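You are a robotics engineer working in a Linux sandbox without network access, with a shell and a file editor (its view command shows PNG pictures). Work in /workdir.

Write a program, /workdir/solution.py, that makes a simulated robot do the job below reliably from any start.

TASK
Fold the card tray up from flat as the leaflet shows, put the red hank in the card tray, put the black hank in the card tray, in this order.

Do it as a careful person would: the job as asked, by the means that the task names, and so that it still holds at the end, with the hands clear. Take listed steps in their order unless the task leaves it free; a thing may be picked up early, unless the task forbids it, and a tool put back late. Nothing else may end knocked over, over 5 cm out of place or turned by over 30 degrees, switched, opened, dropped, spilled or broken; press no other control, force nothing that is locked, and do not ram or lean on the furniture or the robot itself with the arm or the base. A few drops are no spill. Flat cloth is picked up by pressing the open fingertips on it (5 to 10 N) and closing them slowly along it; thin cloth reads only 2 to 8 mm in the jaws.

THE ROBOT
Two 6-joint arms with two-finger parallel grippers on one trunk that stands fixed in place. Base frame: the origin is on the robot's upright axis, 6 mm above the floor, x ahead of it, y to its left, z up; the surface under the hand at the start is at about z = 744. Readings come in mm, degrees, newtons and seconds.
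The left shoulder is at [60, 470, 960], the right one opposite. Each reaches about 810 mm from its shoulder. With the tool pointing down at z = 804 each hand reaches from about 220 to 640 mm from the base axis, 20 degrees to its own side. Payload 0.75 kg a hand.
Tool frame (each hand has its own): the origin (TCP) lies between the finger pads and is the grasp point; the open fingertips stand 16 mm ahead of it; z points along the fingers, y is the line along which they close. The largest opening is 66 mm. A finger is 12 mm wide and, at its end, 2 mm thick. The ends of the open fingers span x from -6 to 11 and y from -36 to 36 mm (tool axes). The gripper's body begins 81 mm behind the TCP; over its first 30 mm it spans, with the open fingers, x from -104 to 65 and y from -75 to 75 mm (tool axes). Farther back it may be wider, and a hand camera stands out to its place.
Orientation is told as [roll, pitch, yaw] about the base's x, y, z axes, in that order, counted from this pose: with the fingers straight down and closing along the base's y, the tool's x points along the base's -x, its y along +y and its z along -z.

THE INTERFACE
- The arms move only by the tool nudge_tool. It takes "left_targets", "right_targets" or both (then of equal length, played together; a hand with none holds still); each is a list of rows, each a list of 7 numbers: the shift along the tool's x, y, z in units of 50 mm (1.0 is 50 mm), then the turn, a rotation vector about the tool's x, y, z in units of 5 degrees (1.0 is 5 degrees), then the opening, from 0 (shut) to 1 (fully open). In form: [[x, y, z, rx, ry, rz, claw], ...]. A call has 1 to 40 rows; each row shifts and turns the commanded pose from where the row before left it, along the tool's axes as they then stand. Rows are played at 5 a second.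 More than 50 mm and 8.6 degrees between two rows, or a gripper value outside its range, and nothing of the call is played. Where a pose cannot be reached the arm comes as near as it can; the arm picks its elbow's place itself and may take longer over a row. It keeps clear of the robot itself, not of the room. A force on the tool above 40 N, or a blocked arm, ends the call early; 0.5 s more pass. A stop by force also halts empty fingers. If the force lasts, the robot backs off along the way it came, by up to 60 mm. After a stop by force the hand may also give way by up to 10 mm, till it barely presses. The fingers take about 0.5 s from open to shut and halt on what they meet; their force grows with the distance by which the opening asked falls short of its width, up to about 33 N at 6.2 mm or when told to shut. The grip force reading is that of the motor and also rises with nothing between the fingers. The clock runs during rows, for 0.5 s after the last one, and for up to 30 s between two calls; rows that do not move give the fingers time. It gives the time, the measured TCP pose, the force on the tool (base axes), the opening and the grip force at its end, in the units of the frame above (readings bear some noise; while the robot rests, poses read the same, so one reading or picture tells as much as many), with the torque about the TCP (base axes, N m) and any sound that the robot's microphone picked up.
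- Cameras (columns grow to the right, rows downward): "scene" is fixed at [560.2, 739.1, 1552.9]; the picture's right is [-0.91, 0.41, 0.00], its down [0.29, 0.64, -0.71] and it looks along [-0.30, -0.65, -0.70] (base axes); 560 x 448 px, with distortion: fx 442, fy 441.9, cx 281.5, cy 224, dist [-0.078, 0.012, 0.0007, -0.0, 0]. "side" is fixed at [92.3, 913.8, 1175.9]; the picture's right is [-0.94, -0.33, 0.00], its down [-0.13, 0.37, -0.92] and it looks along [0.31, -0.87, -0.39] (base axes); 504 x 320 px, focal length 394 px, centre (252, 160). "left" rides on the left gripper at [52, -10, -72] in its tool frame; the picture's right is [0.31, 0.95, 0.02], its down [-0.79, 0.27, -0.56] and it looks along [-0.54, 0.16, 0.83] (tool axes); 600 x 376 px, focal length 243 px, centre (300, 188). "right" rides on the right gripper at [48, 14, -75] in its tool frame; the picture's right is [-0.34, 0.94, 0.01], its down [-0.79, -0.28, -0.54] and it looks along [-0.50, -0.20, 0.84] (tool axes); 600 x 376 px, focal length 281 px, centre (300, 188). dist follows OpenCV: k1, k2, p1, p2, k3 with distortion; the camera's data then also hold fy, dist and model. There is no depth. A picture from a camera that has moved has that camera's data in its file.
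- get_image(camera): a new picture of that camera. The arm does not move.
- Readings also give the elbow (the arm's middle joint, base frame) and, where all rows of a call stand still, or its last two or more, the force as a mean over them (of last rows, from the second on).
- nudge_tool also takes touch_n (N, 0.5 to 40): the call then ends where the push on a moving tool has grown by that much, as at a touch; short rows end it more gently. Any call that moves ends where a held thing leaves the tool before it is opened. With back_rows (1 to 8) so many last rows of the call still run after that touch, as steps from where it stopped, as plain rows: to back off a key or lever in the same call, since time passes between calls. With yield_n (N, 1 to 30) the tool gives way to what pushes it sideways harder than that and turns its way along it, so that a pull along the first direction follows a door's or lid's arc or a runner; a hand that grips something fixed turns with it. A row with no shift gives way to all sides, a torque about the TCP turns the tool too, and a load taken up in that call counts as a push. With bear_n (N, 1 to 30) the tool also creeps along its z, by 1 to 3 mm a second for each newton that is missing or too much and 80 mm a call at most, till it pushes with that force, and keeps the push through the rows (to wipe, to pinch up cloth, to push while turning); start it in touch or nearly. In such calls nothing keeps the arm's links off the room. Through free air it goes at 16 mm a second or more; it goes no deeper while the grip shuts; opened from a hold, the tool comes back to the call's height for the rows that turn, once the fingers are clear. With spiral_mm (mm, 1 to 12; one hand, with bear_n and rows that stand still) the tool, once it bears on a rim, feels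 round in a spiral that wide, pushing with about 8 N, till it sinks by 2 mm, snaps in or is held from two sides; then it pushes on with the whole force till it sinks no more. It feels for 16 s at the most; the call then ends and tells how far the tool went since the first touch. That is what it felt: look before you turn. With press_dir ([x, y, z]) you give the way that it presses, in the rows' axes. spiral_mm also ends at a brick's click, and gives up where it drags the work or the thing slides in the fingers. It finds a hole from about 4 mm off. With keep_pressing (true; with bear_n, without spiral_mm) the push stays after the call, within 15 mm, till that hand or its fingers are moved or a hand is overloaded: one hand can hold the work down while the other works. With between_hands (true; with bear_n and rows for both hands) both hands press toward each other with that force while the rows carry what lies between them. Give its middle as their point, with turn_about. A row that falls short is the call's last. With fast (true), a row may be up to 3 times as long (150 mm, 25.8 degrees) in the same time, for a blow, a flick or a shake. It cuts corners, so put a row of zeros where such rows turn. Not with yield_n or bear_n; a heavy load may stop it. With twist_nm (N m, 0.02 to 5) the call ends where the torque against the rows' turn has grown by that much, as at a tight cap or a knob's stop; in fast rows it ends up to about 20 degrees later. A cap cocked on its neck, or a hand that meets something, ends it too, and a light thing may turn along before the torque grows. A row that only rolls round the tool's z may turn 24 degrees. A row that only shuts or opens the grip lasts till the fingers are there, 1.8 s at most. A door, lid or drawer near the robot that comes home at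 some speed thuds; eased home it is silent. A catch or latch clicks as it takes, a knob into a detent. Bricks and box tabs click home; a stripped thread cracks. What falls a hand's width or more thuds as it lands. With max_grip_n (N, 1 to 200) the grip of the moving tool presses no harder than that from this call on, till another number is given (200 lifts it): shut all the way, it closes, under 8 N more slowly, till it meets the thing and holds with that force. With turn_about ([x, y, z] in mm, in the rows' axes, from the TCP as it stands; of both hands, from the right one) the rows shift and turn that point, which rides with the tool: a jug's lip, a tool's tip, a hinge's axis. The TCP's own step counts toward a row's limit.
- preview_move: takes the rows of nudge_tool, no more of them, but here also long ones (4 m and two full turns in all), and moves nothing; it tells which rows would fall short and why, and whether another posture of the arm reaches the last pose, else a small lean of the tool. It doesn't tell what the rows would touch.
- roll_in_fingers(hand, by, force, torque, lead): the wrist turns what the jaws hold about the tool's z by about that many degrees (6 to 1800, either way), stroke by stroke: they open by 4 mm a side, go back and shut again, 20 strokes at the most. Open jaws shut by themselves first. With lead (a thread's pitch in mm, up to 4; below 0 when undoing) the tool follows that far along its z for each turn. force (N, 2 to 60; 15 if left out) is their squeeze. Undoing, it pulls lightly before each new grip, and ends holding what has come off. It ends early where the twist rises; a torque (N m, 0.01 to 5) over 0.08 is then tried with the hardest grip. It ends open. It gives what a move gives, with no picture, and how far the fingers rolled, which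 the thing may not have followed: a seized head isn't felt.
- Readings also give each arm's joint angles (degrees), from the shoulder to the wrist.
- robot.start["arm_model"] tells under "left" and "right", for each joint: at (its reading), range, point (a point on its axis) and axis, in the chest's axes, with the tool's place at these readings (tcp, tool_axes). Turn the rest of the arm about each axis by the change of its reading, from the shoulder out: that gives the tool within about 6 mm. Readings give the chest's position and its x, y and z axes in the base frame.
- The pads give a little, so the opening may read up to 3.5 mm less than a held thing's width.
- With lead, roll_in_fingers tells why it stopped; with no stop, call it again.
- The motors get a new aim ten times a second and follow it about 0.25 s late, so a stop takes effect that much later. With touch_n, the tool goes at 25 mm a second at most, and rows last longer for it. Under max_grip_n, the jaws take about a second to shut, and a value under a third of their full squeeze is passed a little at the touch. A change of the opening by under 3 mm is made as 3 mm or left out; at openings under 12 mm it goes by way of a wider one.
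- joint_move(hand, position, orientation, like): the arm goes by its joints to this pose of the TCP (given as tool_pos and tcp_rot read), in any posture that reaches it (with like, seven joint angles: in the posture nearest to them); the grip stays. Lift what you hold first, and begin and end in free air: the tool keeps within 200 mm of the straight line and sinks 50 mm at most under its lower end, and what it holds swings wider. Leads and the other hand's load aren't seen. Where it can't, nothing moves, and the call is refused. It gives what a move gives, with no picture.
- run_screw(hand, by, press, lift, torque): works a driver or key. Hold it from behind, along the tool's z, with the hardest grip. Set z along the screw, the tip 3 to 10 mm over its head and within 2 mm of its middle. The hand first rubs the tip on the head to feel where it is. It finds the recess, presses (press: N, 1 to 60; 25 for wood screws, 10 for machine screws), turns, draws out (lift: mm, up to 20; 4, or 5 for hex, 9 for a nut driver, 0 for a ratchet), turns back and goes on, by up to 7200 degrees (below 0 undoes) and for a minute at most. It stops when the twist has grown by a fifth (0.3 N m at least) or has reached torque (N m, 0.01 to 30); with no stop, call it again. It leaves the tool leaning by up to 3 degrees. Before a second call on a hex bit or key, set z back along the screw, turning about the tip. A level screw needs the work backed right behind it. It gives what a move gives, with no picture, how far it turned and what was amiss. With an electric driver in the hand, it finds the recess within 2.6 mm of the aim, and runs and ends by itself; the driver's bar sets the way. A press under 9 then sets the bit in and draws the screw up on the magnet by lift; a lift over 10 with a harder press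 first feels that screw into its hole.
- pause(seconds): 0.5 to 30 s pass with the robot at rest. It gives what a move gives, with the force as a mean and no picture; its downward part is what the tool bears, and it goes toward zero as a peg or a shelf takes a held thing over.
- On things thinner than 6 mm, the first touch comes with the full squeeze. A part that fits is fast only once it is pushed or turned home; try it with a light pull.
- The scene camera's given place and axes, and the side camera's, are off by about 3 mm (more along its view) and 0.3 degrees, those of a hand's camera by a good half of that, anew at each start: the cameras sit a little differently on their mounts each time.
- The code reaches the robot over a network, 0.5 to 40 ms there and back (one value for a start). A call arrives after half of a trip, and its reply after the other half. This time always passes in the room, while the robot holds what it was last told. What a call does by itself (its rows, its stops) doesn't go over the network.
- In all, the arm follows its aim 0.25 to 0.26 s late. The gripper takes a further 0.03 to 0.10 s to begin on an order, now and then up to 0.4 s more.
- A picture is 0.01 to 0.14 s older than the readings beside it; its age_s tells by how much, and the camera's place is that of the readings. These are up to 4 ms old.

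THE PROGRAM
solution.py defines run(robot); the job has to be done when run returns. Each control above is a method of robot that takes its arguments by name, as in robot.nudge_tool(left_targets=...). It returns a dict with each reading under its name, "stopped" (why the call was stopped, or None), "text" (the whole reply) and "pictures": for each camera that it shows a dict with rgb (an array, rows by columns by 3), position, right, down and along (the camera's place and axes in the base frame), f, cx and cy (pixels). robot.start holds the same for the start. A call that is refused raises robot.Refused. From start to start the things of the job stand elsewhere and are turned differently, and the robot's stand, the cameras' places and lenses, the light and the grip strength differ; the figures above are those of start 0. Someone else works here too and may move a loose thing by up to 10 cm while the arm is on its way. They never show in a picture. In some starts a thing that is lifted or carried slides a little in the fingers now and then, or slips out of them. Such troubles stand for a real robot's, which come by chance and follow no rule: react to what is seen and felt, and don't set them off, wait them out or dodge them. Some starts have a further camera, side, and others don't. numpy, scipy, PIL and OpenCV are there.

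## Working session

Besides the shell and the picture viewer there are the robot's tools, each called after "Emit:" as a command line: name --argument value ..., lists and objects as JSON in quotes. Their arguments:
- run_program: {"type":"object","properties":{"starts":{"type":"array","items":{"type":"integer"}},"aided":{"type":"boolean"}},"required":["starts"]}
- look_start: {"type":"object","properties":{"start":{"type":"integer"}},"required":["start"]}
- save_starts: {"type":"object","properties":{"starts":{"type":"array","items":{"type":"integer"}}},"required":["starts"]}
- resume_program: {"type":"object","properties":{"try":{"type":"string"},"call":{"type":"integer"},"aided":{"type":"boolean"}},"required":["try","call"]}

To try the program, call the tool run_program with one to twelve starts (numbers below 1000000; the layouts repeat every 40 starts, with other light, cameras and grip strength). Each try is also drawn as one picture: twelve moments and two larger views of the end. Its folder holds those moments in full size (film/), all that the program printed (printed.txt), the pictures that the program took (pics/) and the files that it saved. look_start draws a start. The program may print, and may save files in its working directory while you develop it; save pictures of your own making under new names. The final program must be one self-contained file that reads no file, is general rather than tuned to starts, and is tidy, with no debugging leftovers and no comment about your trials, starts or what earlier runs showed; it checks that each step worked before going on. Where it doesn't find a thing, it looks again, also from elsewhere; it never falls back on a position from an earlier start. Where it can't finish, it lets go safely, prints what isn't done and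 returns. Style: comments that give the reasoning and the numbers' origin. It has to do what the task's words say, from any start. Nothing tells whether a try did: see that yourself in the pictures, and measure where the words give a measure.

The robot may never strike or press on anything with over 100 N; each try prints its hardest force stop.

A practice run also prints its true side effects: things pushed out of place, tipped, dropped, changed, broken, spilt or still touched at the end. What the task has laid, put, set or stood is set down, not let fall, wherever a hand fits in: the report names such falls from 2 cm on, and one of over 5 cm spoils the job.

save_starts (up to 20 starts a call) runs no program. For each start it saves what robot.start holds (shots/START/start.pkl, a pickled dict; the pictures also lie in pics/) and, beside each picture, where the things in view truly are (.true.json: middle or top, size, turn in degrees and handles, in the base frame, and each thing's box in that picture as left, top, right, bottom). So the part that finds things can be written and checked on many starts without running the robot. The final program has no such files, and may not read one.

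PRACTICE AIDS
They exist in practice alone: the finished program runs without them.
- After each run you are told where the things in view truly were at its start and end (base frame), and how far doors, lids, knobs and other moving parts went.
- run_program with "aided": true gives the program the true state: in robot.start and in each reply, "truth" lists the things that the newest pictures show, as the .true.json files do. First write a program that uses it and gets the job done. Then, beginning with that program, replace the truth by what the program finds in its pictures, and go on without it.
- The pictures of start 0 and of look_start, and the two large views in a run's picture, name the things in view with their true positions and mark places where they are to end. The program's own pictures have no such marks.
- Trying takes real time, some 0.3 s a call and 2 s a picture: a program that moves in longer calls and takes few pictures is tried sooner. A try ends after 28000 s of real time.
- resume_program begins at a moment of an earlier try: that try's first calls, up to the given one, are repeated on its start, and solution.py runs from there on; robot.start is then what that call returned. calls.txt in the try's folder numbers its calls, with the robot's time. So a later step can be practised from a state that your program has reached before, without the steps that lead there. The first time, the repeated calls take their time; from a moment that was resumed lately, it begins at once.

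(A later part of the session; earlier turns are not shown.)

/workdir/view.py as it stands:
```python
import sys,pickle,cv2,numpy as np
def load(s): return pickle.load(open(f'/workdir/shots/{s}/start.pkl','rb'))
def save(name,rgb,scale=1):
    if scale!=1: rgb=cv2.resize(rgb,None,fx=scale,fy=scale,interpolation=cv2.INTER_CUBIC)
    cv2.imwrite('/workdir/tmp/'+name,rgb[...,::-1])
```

View /workdir/tmp/a.png

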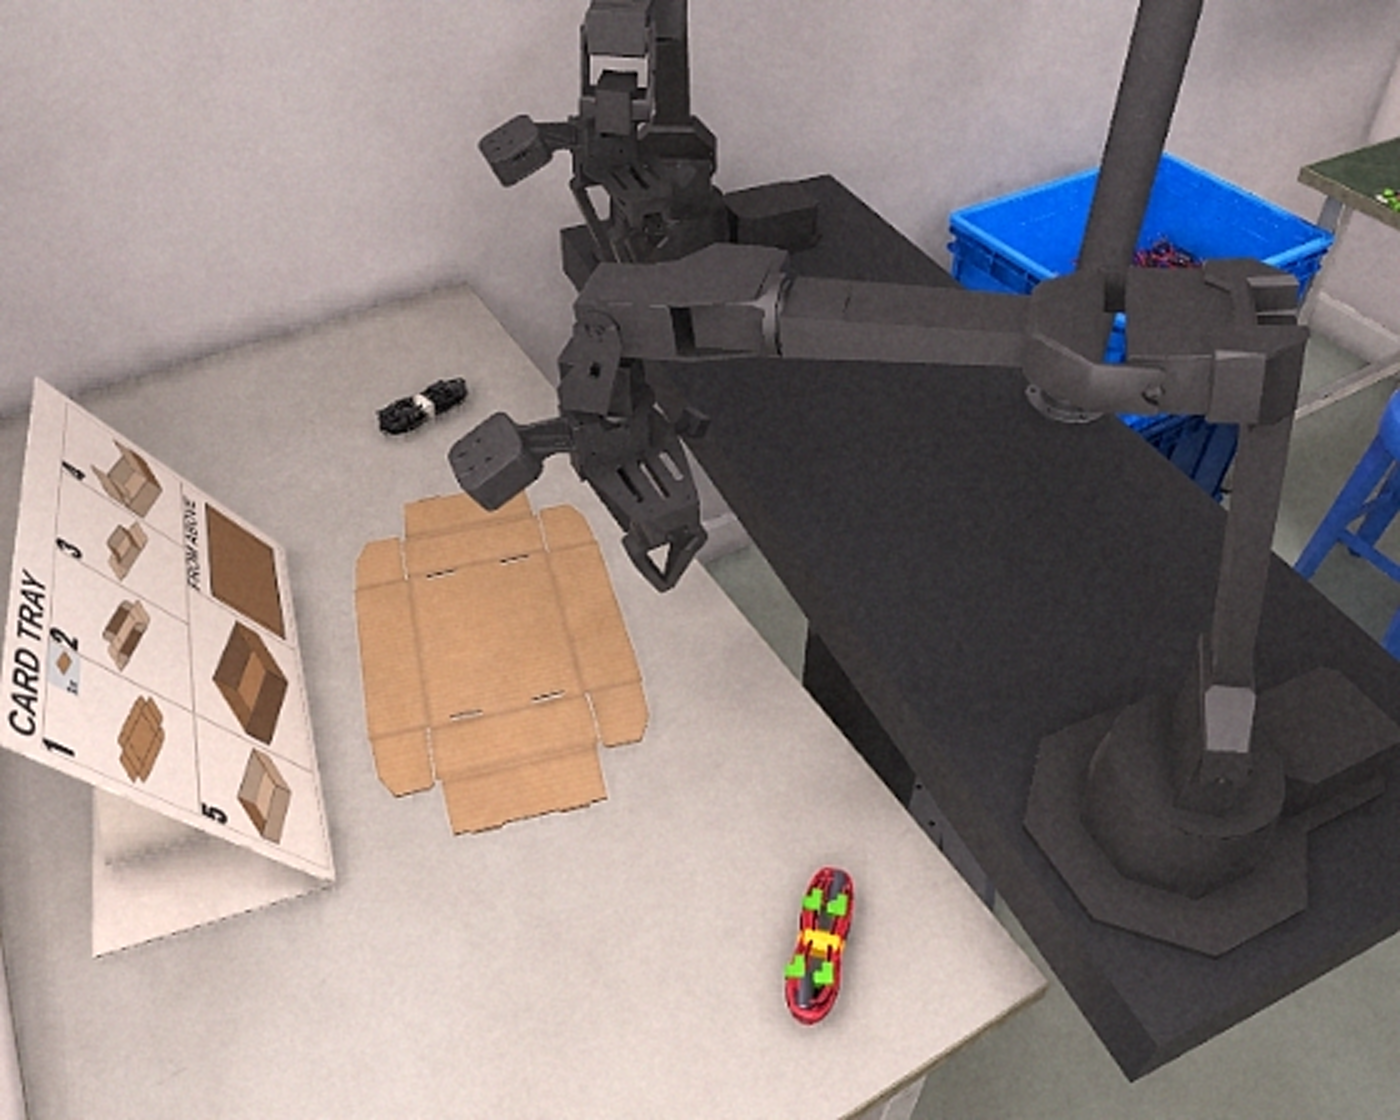

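View /workdir/tmp/b.png

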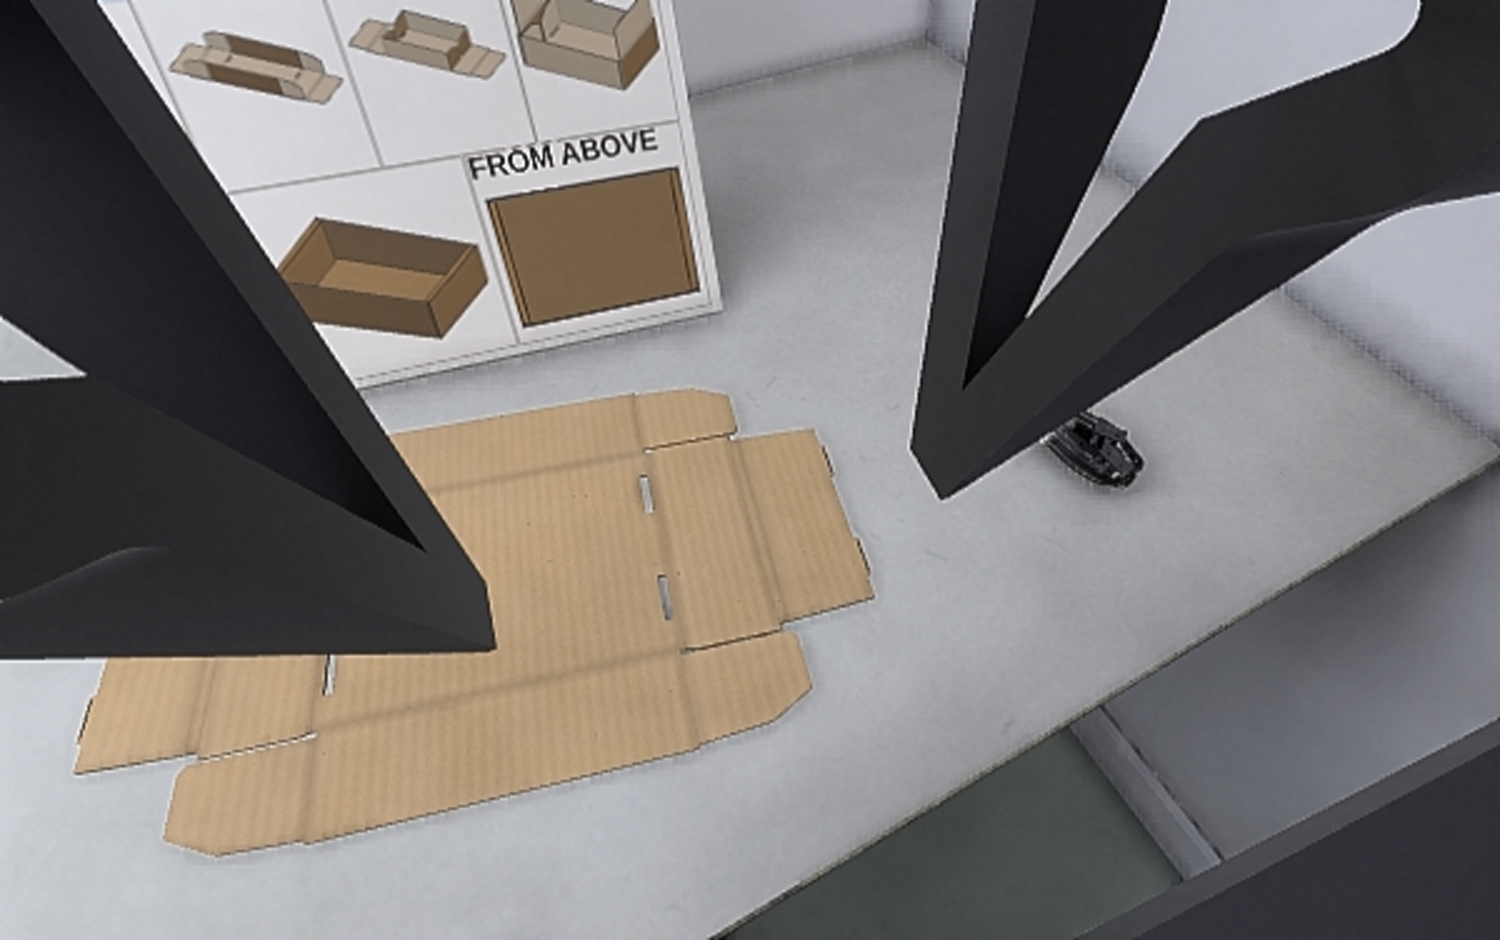

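View /workdir/tmp/c.png

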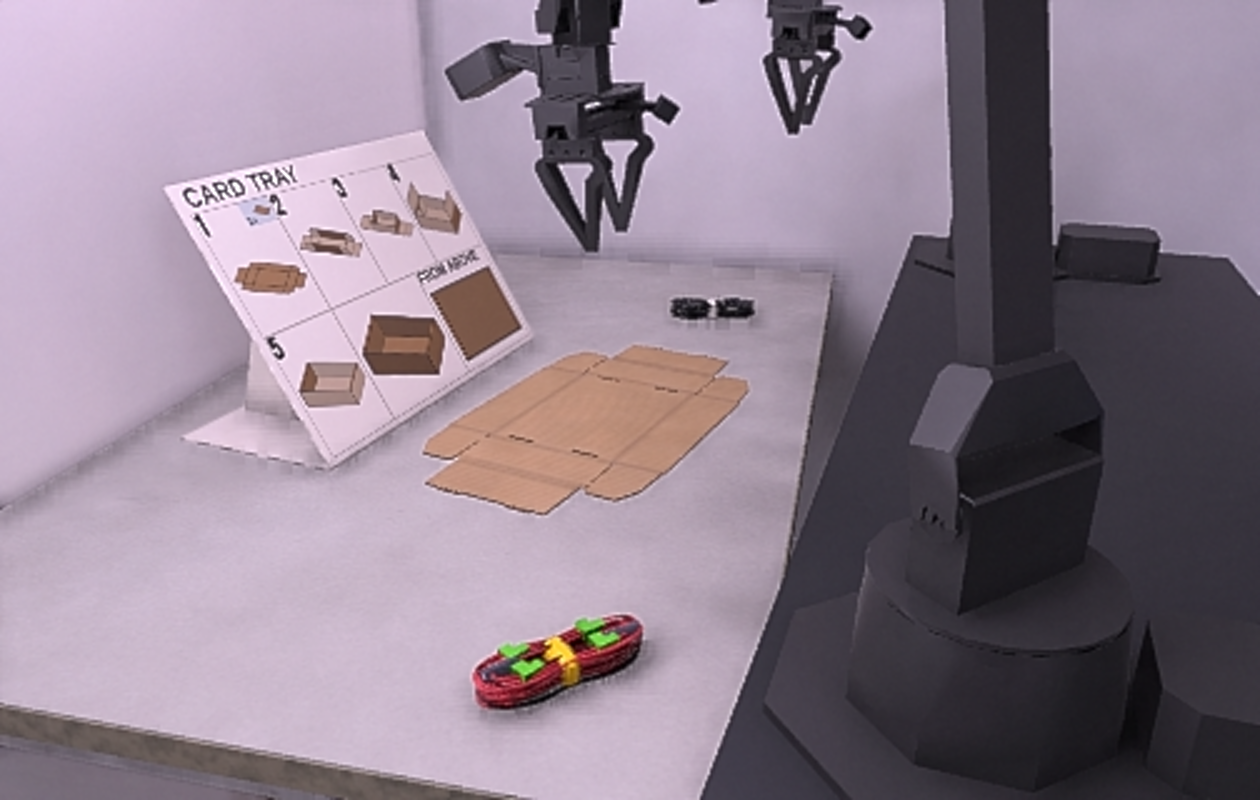

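View /workdir/tmp/d.png

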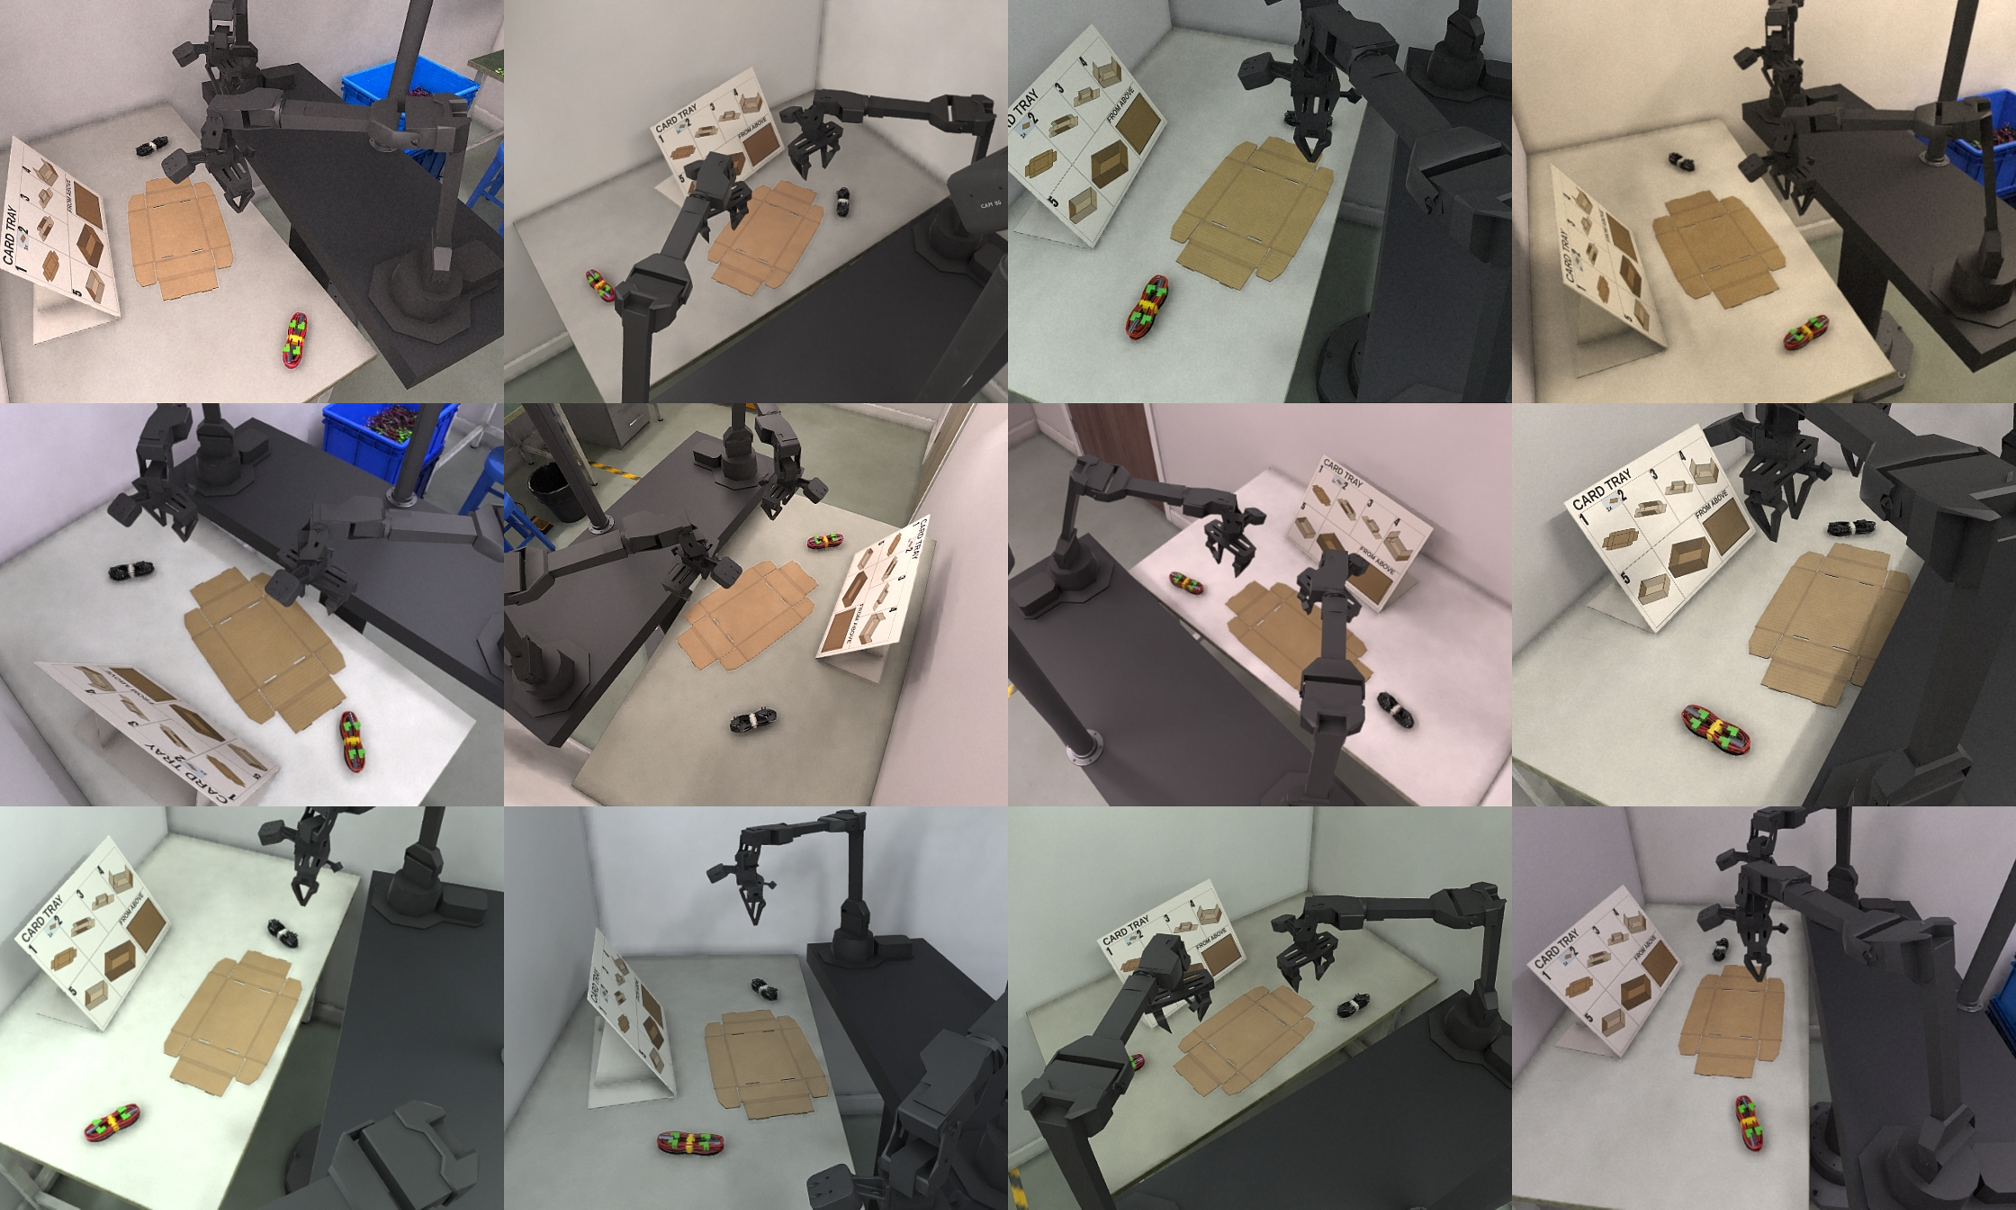

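```bash
cd /workdir && cat >> view.py <<'E'
import json,glob
def truth(s):
    T={}
    for f in glob.glob(f'/workdir/shots/{s}/pics/*.true.json'):
        for t in json.load(open(f))['things']: T[t['name']]=t
    return T
E
python3 -c "
from view import *
for s in range(40):
    T=truth(s); d=load(s)
    c=T['card tray']
    g=lambda n:(T[n]['centre'][:2],T[n]['yaw'],T[n]['size']) if n in T else None
    P=lambda n:np.array(T['card tray '+n]['pivot'])
    try: ex=[round(float(np.linalg.norm(P(a)-P(b))),1) for a,b in [('front wall','back wall'),('left outer wall','right outer wall'),('left wall top','right wall top'),('left inner wall','right inner wall'),('left front ear','right front ear')]]
    except Exception as e: ex=None
    print(s,c['centre'],c['size'],c['yaw'],ex,g('red hank'),g('black hank'),'side' in d['pictures'], d['pictures']['scene']['position'].round(), round(d['pictures']['scene']['f']))
print(set(n for s in range(40) for n in truth(s)))
"; python3 -c "import mujoco; print(mujoco.__version__)"
```

```text
0 [456.0, -8.0, 746.0] [203.0, 144.0, 3.0] -98.0 [143.3, 202.9, 314.9, 328.0, 196.9] ([319.0, 414.0], -129.0, [126.0, 45.0, 23.0]) ([429.0, -391.0], -161.0, [126.0, 45.0, 23.0]) True [ 560.  739. 1553.] 442
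1 [444.0, -141.0, 756.0] [211.0, 138.0, 3.0] -65.0 [138.3, 212.1, 316.8, 330.2, 204.5] ([561.0, 336.0], 7.0, [119.0, 43.0, 24.0]) ([392.0, -393.0], 134.0, [119.0, 43.0, 24.0]) True [-285.  466. 1890.] 561
2 [451.0, 11.0, 746.0] [199.0, 156.0, 3.0] -101.0 [156.7, 199.5, 308.5, 321.6, 192.4] ([568.0, 321.0], 88.0, [130.0, 47.0, 25.0]) ([399.0, -291.0], -172.0, [130.0, 47.0, 25.0]) True [ 258.  681. 1529.] 527
3 [500.0, -20.0, 755.0] [197.0, 154.0, 3.0] 92.0 None ([430.0, 359.0], -168.0, [121.0, 43.0, 25.0]) ([469.0, -422.0], -66.0, [121.0, 43.0, 25.0]) True [ 800.  961. 1652.] 562
4 [372.0, -37.0, 742.0] [209.0, 156.0, 3.0] -105.0 [157.2, 209.1, 334.7, 347.3, 202.8] ([441.0, 274.0], 44.0, [128.0, 46.0, 25.0]) ([445.0, -446.0], 144.0, [128.0, 46.0, 25.0]) True [ 768.  310. 1656.] 473
5 [386.0, 10.0, 756.0] [223.0, 140.0, 3.0] -111.0 [140.2, 223.1, 341.8, 354.8, 215.8] ([472.0, 378.0], 43.0, [132.0, 48.0, 26.0]) ([569.0, -275.0], -133.0, [132.0, 48.0, 26.0]) True [ 662. -414. 1687.] 375
6 [424.0, -84.0, 742.0] [230.0, 138.0, 3.0] -88.0 [138.1, 229.2, 343.3, 357.3, 223.2] ([310.0, 282.0], 108.0, [123.0, 44.0, 26.0]) ([445.0, -429.0], -93.0, [123.0, 44.0, 26.0]) True [-182. -576. 1971.] 556
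7 [314.0, 37.0, 747.0] [227.0, 153.0, 3.0] -83.0 [153.1, 226.5, 351.4, 365.5, 219.5] ([370.0, 412.0], -4.0, [133.0, 48.0, 24.0]) ([397.0, -266.0], -144.0, [133.0, 48.0, 24.0]) True [  85.  736. 1414.] 513
8 [434.0, -30.0, 743.0] [223.0, 141.0, 3.0] 82.0 None ([600.0, 335.0], -130.0, [125.0, 45.0, 26.0]) ([386.0, -342.0], -37.0, [125.0, 45.0, 26.0]) True [ 210.  746. 1727.] 567
9 [413.0, -55.0, 758.0] [236.0, 154.0, 3.0] -87.0 None ([595.0, 248.0], -11.0, [132.0, 47.0, 25.0]) ([355.0, -402.0], -67.0, [132.0, 47.0, 25.0]) True [ 563. 1014. 1471.] 573
10 [447.0, -6.0, 745.0] [216.0, 148.0, 3.0] -78.0 [148.5, 216.7, 327.4, 341.5, 209.7] ([530.0, 353.0], 87.0, [134.0, 48.0, 26.0]) ([355.0, -337.0], 92.0, [134.0, 48.0, 26.0]) True [-162.  316. 1634.] 422
11 [404.0, -43.0, 755.0] [206.0, 150.0, 3.0] 85.0 [150.6, 205.8, 325.3, 338.3, 198.8] ([357.0, 315.0], 107.0, [129.0, 46.0, 24.0]) ([472.0, -353.0], 83.0, [129.0, 46.0, 24.0]) True [ 334.  736. 1458.] 410
12 [413.0, -61.0, 757.0] [232.0, 132.0, 3.0] -113.0 None ([601.0, 181.0], -28.0, [123.0, 44.0, 26.0]) ([467.0, -437.0], -24.0, [123.0, 44.0, 26.0]) True [ 128.  859. 1600.] 460
13 [390.0, 18.0, 745.0] [222.0, 145.0, 3.0] -97.0 [146.0, 222.6, 345.4, 359.6, 215.5] ([352.0, 407.0], 98.0, [120.0, 43.0, 25.0]) ([459.0, -416.0], -57.0, [120.0, 43.0, 25.0]) True [ 129.  799. 1450.] 442
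14 [437.0, -59.0, 745.0] [227.0, 151.0, 3.0] -85.0 [150.7, 227.1, 352.6, 366.6, 220.0] ([348.0, 282.0], -48.0, [126.0, 45.0, 26.0]) ([562.0, -503.0], -120.0, [126.0, 45.0, 26.0]) True [ 237.  946. 1733.] 542
15 [398.0, -43.0, 752.0] [238.0, 157.0, 3.0] -81.0 [157.0, 237.9, 358.2, 371.4, 231.8] ([393.0, 325.0], -71.0, [120.0, 43.0, 23.0]) ([413.0, -367.0], 161.0, [120.0, 43.0, 23.0]) True [ 786.  818. 1776.] 556
16 [320.0, 69.0, 750.0] [213.0, 151.0, 3.0] -61.0 [151.7, 213.0, 333.8, 347.7, 205.8] ([291.0, 380.0], -7.0, [130.0, 47.0, 25.0]) ([563.0, -301.0], 119.0, [130.0, 47.0, 25.0]) True [ 467.  759. 1455.] 466
17 [344.0, -8.0, 755.0] [237.0, 154.0, 3.0] -50.0 [154.7, 237.6, 353.3, 366.7, 229.8] ([491.0, 327.0], -147.0, [121.0, 43.0, 24.0]) ([409.0, -349.0], 46.0, [121.0, 43.0, 24.0]) True [ 497.  679. 1430.] 406
18 [347.0, -134.0, 752.0] [205.0, 154.0, 3.0] -80.0 None ([374.0, 262.0], -50.0, [129.0, 46.0, 25.0]) ([438.0, -415.0], 96.0, [129.0, 46.0, 25.0]) True [ 625.  545. 1524.] 455
19 [354.0, -110.0, 749.0] [198.0, 154.0, 3.0] -82.0 [153.7, 199.1, 308.3, 322.4, 192.1] ([493.0, 261.0], -161.0, [130.0, 47.0, 26.0]) ([389.0, -458.0], -116.0, [130.0, 47.0, 26.0]) True [-244.  374. 1423.] 459
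20 [374.0, 26.0, 756.0] [212.0, 157.0, 3.0] -79.0 [156.1, 213.0, 329.5, 343.6, 205.9] ([332.0, 412.0], -62.0, [125.0, 45.0, 24.0]) ([401.0, -311.0], -103.0, [125.0, 45.0, 24.0]) True [ 264. 1158. 1642.] 556
21 [367.0, 19.0, 746.0] [233.0, 142.0, 3.0] -87.0 [142.3, 233.4, 341.6, 355.6, 225.4] ([358.0, 352.0], -6.0, [126.0, 45.0, 23.0]) ([435.0, -294.0], 160.0, [126.0, 45.0, 23.0]) True [ 250.  794. 1376.] 465
22 [353.0, -31.0, 750.0] [216.0, 146.0, 3.0] -103.0 [146.5, 216.2, 341.3, 354.9, 209.1] ([360.0, 302.0], -65.0, [139.0, 50.0, 24.0]) ([367.0, -379.0], 113.0, [139.0, 50.0, 24.0]) True [ 159.  521. 1635.] 423
23 [385.0, -21.0, 758.0] [234.0, 147.0, 3.0] -86.0 [147.3, 233.5, 338.8, 351.8, 226.5] ([388.0, 296.0], 32.0, [124.0, 45.0, 26.0]) ([506.0, -379.0], -169.0, [124.0, 45.0, 26.0]) True [ 255.  557. 1585.] 386
24 [406.0, -26.0, 749.0] [211.0, 150.0, 3.0] -46.0 None ([251.0, 288.0], -82.0, [139.0, 50.0, 26.0]) ([615.0, -343.0], -71.0, [139.0, 50.0, 26.0]) True [-270.  224. 1734.] 562
25 [431.0, -123.0, 759.0] [203.0, 147.0, 3.0] 110.0 [147.5, 202.8, 317.7, 331.0, 196.5] ([357.0, 357.0], -146.0, [126.0, 45.0, 24.0]) ([325.0, -425.0], -31.0, [126.0, 45.0, 24.0]) True [  92. -562. 1673.] 468
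26 [422.0, -76.0, 754.0] [211.0, 146.0, 3.0] -63.0 None ([533.0, 211.0], 83.0, [126.0, 45.0, 23.0]) ([362.0, -522.0], -158.0, [126.0, 45.0, 23.0]) True [-488.  867. 1716.] 590
27 [420.0, 13.0, 752.0] [204.0, 138.0, 3.0] -108.0 [137.9, 204.0, 310.5, 324.1, 198.0] ([339.0, 376.0], 57.0, [121.0, 43.0, 26.0]) ([522.0, -293.0], 12.0, [121.0, 43.0, 26.0]) True [-264.  421. 1420.] 565
28 [359.0, -20.0, 750.0] [229.0, 144.0, 3.0] -100.0 [144.0, 229.2, 349.8, 364.0, 223.1] ([423.0, 354.0], -35.0, [124.0, 45.0, 23.0]) ([499.0, -344.0], 76.0, [124.0, 45.0, 23.0]) True [ 236. 1029. 1655.] 562
29 [335.0, -168.0, 749.0] [200.0, 136.0, 3.0] -126.0 None ([325.0, 216.0], -156.0, [122.0, 44.0, 23.0]) ([408.0, -497.0], -88.0, [122.0, 44.0, 23.0]) True [ 678.  314. 1612.] 439
30 [387.0, -97.0, 745.0] [205.0, 151.0, 3.0] -73.0 [151.5, 205.0, 320.1, 333.7, 197.7] ([489.0, 249.0], 131.0, [121.0, 44.0, 26.0]) ([518.0, -405.0], 1.0, [121.0, 44.0, 26.0]) True [ 641.  679. 1340.] 468
31 [402.0, 26.0, 755.0] [235.0, 140.0, 3.0] -100.0 [140.2, 235.8, 351.7, 365.8, 228.7] ([381.0, 375.0], 68.0, [125.0, 45.0, 26.0]) ([626.0, -270.0], 164.0, [125.0, 45.0, 26.0]) True [ 317. -493. 1668.] 481
32 [341.0, 25.0, 747.0] [238.0, 156.0, 3.0] -68.0 [156.7, 237.9, 349.7, 362.7, 232.5] ([379.0, 324.0], -86.0, [130.0, 47.0, 24.0]) ([458.0, -377.0], -41.0, [130.0, 47.0, 24.0]) True [ 598.  482. 1638.] 435
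33 [377.0, -31.0, 742.0] [223.0, 143.0, 3.0] -120.0 [143.8, 222.6, 348.9, 362.3, 216.3] ([316.0, 317.0], 105.0, [122.0, 44.0, 24.0]) ([325.0, -417.0], 133.0, [122.0, 44.0, 24.0]) True [ 347.  783. 1383.] 488
34 [448.0, 27.0, 744.0] [217.0, 150.0, 3.0] -89.0 [150.0, 217.1, 332.1, 345.1, 210.1] ([483.0, 352.0], 86.0, [126.0, 45.0, 25.0]) ([367.0, -321.0], -66.0, [126.0, 45.0, 25.0]) True [-318. 1216. 1814.] 562
35 [401.0, -117.0, 743.0] [217.0, 155.0, 3.0] -79.0 [155.1, 217.3, 333.6, 346.9, 210.2] ([325.0, 247.0], -111.0, [133.0, 48.0, 24.0]) ([347.0, -461.0], 120.0, [133.0, 48.0, 24.0]) True [-248.  470. 1920.] 567
36 [393.0, 21.0, 748.0] [219.0, 151.0, 3.0] -84.0 [151.7, 219.1, 337.7, 351.7, 212.0] ([308.0, 340.0], 115.0, [124.0, 45.0, 23.0]) ([362.0, -348.0], 13.0, [124.0, 45.0, 23.0]) True [-394. -495. 1831.] 556
37 [484.0, -21.0, 754.0] [197.0, 152.0, 3.0] -94.0 [152.3, 196.5, 304.8, 318.8, 190.5] ([398.0, 352.0], 179.0, [130.0, 47.0, 23.0]) ([477.0, -306.0], 158.0, [130.0, 47.0, 23.0]) True [ 174.  725. 1486.] 463
38 [468.0, -5.0, 748.0] [206.0, 149.0, 3.0] -101.0 [148.7, 205.9, 312.8, 326.0, 199.6] ([297.0, 305.0], -148.0, [124.0, 45.0, 25.0]) ([537.0, -275.0], 10.0, [124.0, 45.0, 25.0]) True [ 219.  662. 1517.] 414
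39 [400.0, 46.0, 745.0] [217.0, 139.0, 3.0] -107.0 [138.9, 217.3, 330.0, 343.6, 210.1] ([403.0, 318.0], 30.0, [126.0, 45.0, 24.0]) ([358.0, -275.0], 19.0, [126.0, 45.0, 24.0]) True [  22. 1015. 1533.] 567
{'card tray right back ear', 'leaflet', 'card tray', 'card tray right wall top', 'card tray right front ear', 'card tray front wall', 'card tray left back ear', 'card tray inside', 'black hank', 'card tray right inner wall', 'card tray right outer wall', 'card tray left inner wall', 'red hank', 'card tray back wall', 'card tray left front ear', 'card tray left wall top', 'card tray left outer wall'}
3.10.0
```

```bash
cd /workdir && mkdir -p dev
cat > solution.py <<'E'
import numpy as np, time, os, sys
from scipy.spatial.transform import Rotation as Rot
R0=np.diag([-1.,1,-1])
def pose(r,h): return np.array(r[h+'_tool_pos'],float), Rot.from_euler('xyz',r[h+'_tcp_rot'],degrees=True).as_matrix()@R0
def rows(p,R,p1,R1,claw,step=30,ang=6):
    rv=Rot.from_matrix(R.T@R1).as_rotvec()
    n=int(max(1,np.ceil(np.linalg.norm(p1-p)/step),np.ceil(np.degrees(np.linalg.norm(rv))/ang)))
    out=[]
    for i in range(n):
        Ri=R@Rot.from_rotvec(rv*i/n).as_matrix()
        out.append([*(Ri.T@(p1-p)/n/50),*(np.degrees(rv)/n/5),claw])
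    return [[float(v) for v in o] for o in out]
def run(robot):
    print(os.getcwd(), list(robot.start))
    r=robot.start
    T={t['name']:t for t in r['truth']} if isinstance(r['truth'],list) else r['truth']
    print(T.keys())
    p,R=pose(r,'right')
    def show(r,tag): print(tag,r['time'],r['right_tool_pos'],r['right_tcp_rot'],r['right_wrist_force'],r['right_finger_gap'],r['stopped'],list(r['pictures']),time.time()%1000)
    p1=np.array([400,-260,850.])
    r=robot.nudge_tool(right_targets=rows(p,R,p1,R0,1)); print(r['text']); print(list(r)); show(r,p1)
    for i in range(3):
        r=robot.nudge_tool(right_targets=[[0,0,0,0,0,0,1]]); show(r,'still')
    im=robot.get_image(camera='right'); print(im['text'],list(im))
    r=robot.nudge_tool(right_targets=[[0,0,0,0,0,0,0]]); show(r,'shut')
    im=robot.get_image(camera='right')
    r=robot.nudge_tool(right_targets=[[0,0,0.5,0,0,0,0]]*2); show(r,'down')
    im=robot.get_image(camera='right')
    for i in range(16):
        r=robot.nudge_tool(right_targets=[[0,0,0.06,0,0,0,0]]); show(r,800-3*i-3)
    im=robot.get_image(camera='right')
    im=robot.get_image(camera='scene')
    im=robot.get_image(camera='side')
    for i in range(8):
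        r=robot.nudge_tool(right_targets=[[0,0,-0.06,0,0,0,0]]); show(r,752+3*i+3)
    r=robot.nudge_tool(right_targets=[[0,0,-0.5,0,0,0,0]]); show(r,801)
    r=robot.nudge_tool(right_targets=[[0,0,0.06,0,0,0,0]]*20,touch_n=4); show(r,'touch');print(r['text'])
    r=robot.nudge_tool(right_targets=[[0,0,0,0,0,0,0]]); show(r,'still')
    r=robot.nudge_tool(right_targets=[[0,0,-0.5,0,0,0,0]]); show(r,'up25')
    print(robot.preview_move(right_targets=[[0,0,-0.5,0,0,0,0]]))
E
```

```text
(no output)
```

Emit:
run_program --starts '[0]' --aided true

```text
start 0: the program ran to its end; ended at 30 s after 41 calls; force stops 0; side effects: none; picture: runs/003_start0/film.png
truly, at the start (base frame, mm): card tray middle [456.0, -8.0, 746.0], turned -98.0 degrees; red hank middle [319.0, 414.0, 756.0], turned -129.0 degrees; card tray inside top [460.0, -9.0, 747.0], turned -98.0 degrees; black hank middle [429.0, -391.0, 756.0], turned -161.0 degrees; card tray left front ear middle [376.0, 134.0, 746.0], turned to 0.0 degrees (shut 90.0, open 0.0); card tray left inner wall middle [482.0, 181.0, 746.0], turned to 0.0 degrees (shut 90.0, open 0.0); card tray left wall top middle [478.0, 151.0, 746.0], turned to 0.0 degrees (shut 90.0, open 0.0); card tray left outer wall middle [473.0, 120.0, 746.0], turned to 0.0 degrees (shut 90.0, open 0.0); card tray front wall middle [357.0, 5.0, 746.0], turned to 0.0 degrees (shut 90.0, open 0.0); card tray right front ear middle [340.0, -124.0, 746.0], turned to 0.0 degrees (shut 90.0, open 0.0); card tray left back ear middle [571.0, 108.0, 746.0], turned to 0.0 degrees (shut 90.0, open 0.0); card tray right outer wall middle [438.0, -137.0, 746.0], turned to 0.0 degrees (shut 90.0, open 0.0); card tray right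 wall top middle [434.0, -168.0, 746.0], turned to 0.0 degrees (shut 90.0, open 0.0); card tray right inner wall middle [430.0, -198.0, 746.0], turned to 0.0 degrees (shut 90.0, open 0.0); card tray back wall middle [555.0, -22.0, 746.0], turned to 0.0 degrees (shut 90.0, open 0.0); card tray right back ear middle [536.0, -151.0, 746.0], turned to 0.0 degrees (shut 90.0, open 0.0)
truly, at the end (base frame, mm): card tray middle [456.0, -8.0, 746.0], turned -98.0 degrees; red hank middle [319.0, 414.0, 756.0], turned -129.0 degrees; card tray inside top [460.0, -9.0, 747.0], turned -98.0 degrees; black hank middle [429.0, -391.0, 756.0], turned -161.0 degrees; card tray right inner wall middle [430.0, -198.0, 746.0], turned to 0.0 degrees (shut 90.0, open 0.0); card tray right wall top middle [434.0, -168.0, 746.0], turned to 0.0 degrees (shut 90.0, open 0.0); card tray right outer wall middle [438.0, -137.0, 746.0], turned to 0.0 degrees (shut 90.0, open 0.0); card tray right front ear middle [340.0, -124.0, 746.0], turned to 0.0 degrees (shut 90.0, open 0.0); card tray right back ear middle [536.0, -151.0, 746.0], turned to 0.0 degrees (shut 90.0, open 0.0); card tray front wall middle [357.0, 5.0, 746.0], turned to 0.0 degrees (shut 90.0, open 0.0); card tray left front ear middle [376.0, 134.0, 746.0], turned to 0.0 degrees (shut 90.0, open 0.0); card tray back wall middle [555.0, -22.0, 746.0], turned to 0.0 degrees (shut 90.0, open 0.0); card tray left inner wall middle [482.0, 181.0, 746.0], turned to 0.0 degrees (shut 90.0, open 0.0); card tray left wall top middle [478.0, 151.0, 746.0], turned to 0.0 degrees (shut 90.0, open 0.0); card tray left outer wall middle [473.0, 120.0, 746.0], turned to 0.0 degrees (shut 90.0, open 0.0); card tray left back ear middle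 [571.0, 108.0, 746.0], turned to 0.0 degrees (shut 90.0, open 0.0)
truly, parts that move: card tray left front ear turns from 90 (shut) to 0 (open) degrees: 0 at the start, 0 to 0 on the way, 0 at the end; card tray left inner wall turns from 90 (shut) to 0 (open) degrees: 0 at the start, 0 to 0 on the way, 0 at the end; card tray left wall top turns from 90 (shut) to 0 (open) degrees: 0 at the start, 0 to 0 on the way, 0 at the end; card tray left outer wall turns from 90 (shut) to 0 (open) degrees: 0 at the start, 0 to 0 on the way, 0 at the end; card tray front wall turns from 90 (shut) to 0 (open) degrees: 0 at the start, 0 to 0 on the way, 0 at the end; card tray right front ear turns from 90 (shut) to 0 (open) degrees: 0 at the start, 0 to 0 on the way, 0 at the end; card tray left back ear turns from 90 (shut) to 0 (open) degrees: 0 at the start, 0 to 0 on the way, 0 at the end; card tray right outer wall turns from 90 (shut) to 0 (open) degrees: 0 at the start, 0 to 0 on the way, 0 at the end
z': [744.0, 767.0]}, {'name': 'card tray right inner wall', 'centre': [430.0, -198.0, 746.0], 'handles': [[427.0, -217.0, 746.0]], 'moves': 'turns', 'axis': [-0.99, 0.14, 0.0], 'pivot': [434.0, -171.0, 746.0], 'now': 0.0, 'shut_open': [90.0, 0.0]}, {'name': 'card tray right wall top', 'centre': [434.0, -168.0, 746.0], 'moves': 'turns', 'axis': [-0.99, 0.14, 0.0], 'pivot': [434.0, -164.0, 746.0], 'now': 0.0, 'shut_open': [90.0, 0.0]}, {'name': 'card tray right outer wall', 'centre': [438.0, -137.0, 746.0], 'moves': 'turns', 'axis': [-0.99, 0.14, 0.0], 'pivot': [442.0, -109.0, 746.0], 'now': 0.0, 'shut_open': [90.0, 0.0]}, {'name': 'card tray right front ear', 'centre': [340.0, -124.0, 746.0], 'handles': [[340.0, -152.0, 746.0]], 'moves': 'turns', 'axis': [-0.99, 0.14, 0.0],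 'pivot': [343.0, -92.0, 746.0], 'now': 0.0, 'shut_open': [90.0, 0.0]}, {'name': 'card tray right back ear', 'centre': [536.0, -151.0, 746.0], 'handles': [[528.0, -178.0, 746.0]], 'moves': 'turns', 'axis': [-0.99, 0.14, 0.0], 'pivot': [542.0, -119.0, 746.0], 'now': 0.0, 'shut_open': [90.0, 0.0]}, {'name': 'card tray front wall', 'centre': [357.0, 5.0, 746.0], 'moves': 'turns', 'axis': [0.14, 0.99, 0.0], 'pivot': [385.0, 1.0, 746.0], 'now': 0.0, 'shut_open': [90.0, 0.0]}, {'name': 'card tray left front ear', 'centre': [376.0, 134.0, 746.0], 'handles': [[383.0, 161.0, 746.0]], 'moves': 'turns', 'axis': [0.99, -0.14, 0.0], 'pivot': [370.0, 103.0, 746.0], 'now': 0.0, 'shut_open': [90.0, 0.0]}, {'name': 'card tray back wall', 'centre': [555.0, -22.0, 746.0], 'moves': 'turns', 'axis': [-0.14, -0.99, 0.0], 'pivot': [527.0, -18.0, 746.0], 'now': 0.0, 'shut_open': [90.0, 0.0]}, {'name': 'card tray left inner wall', 'centre': [482.0, 181.0, 746.0], 'handles': [[484.0, 201.0, 746.0]], 'moves': 'turns', 'axis': [0.99, -0.14, 0.0], 'pivot': [478.0, 154.0, 746.0], 'now': 0.0, 'shut_open': [90.0, 0.0]}, {'name': 'card tray left wall top', 'centre': [478.0, 151.0, 746.0], 'moves': 'turns', 'axis': [0.99, -0.14, 0.0], 'pivot': [477.0, 148.0, 746.0], 'now': 0.0, 'shut_open': [90.0, 0.0]}, {'name': 'card tray left outer wall', 'centre': [473.0, 120.0, 746.0], 'moves': 'turns', 'axis': [0.99, -0.14, 0.0], 'pivot': [470.0, 92.0, 746.0], 'now': 0.0, 'shut_open': [90.0, 0.0]}, {'name': 'card tray left back ear', 'centre': [571.0, 108.0, 746.0], 'handles': [[571.0, 135.0, 746.0]], 'moves': 'turns', 'axis': [0.99, -0.14, 0.0], 'pivot': [569.0, 75.0, 746.0], 'now': 0.0, 'shut_open': [90.0, 0.0]}], 'pictures': {}}
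```

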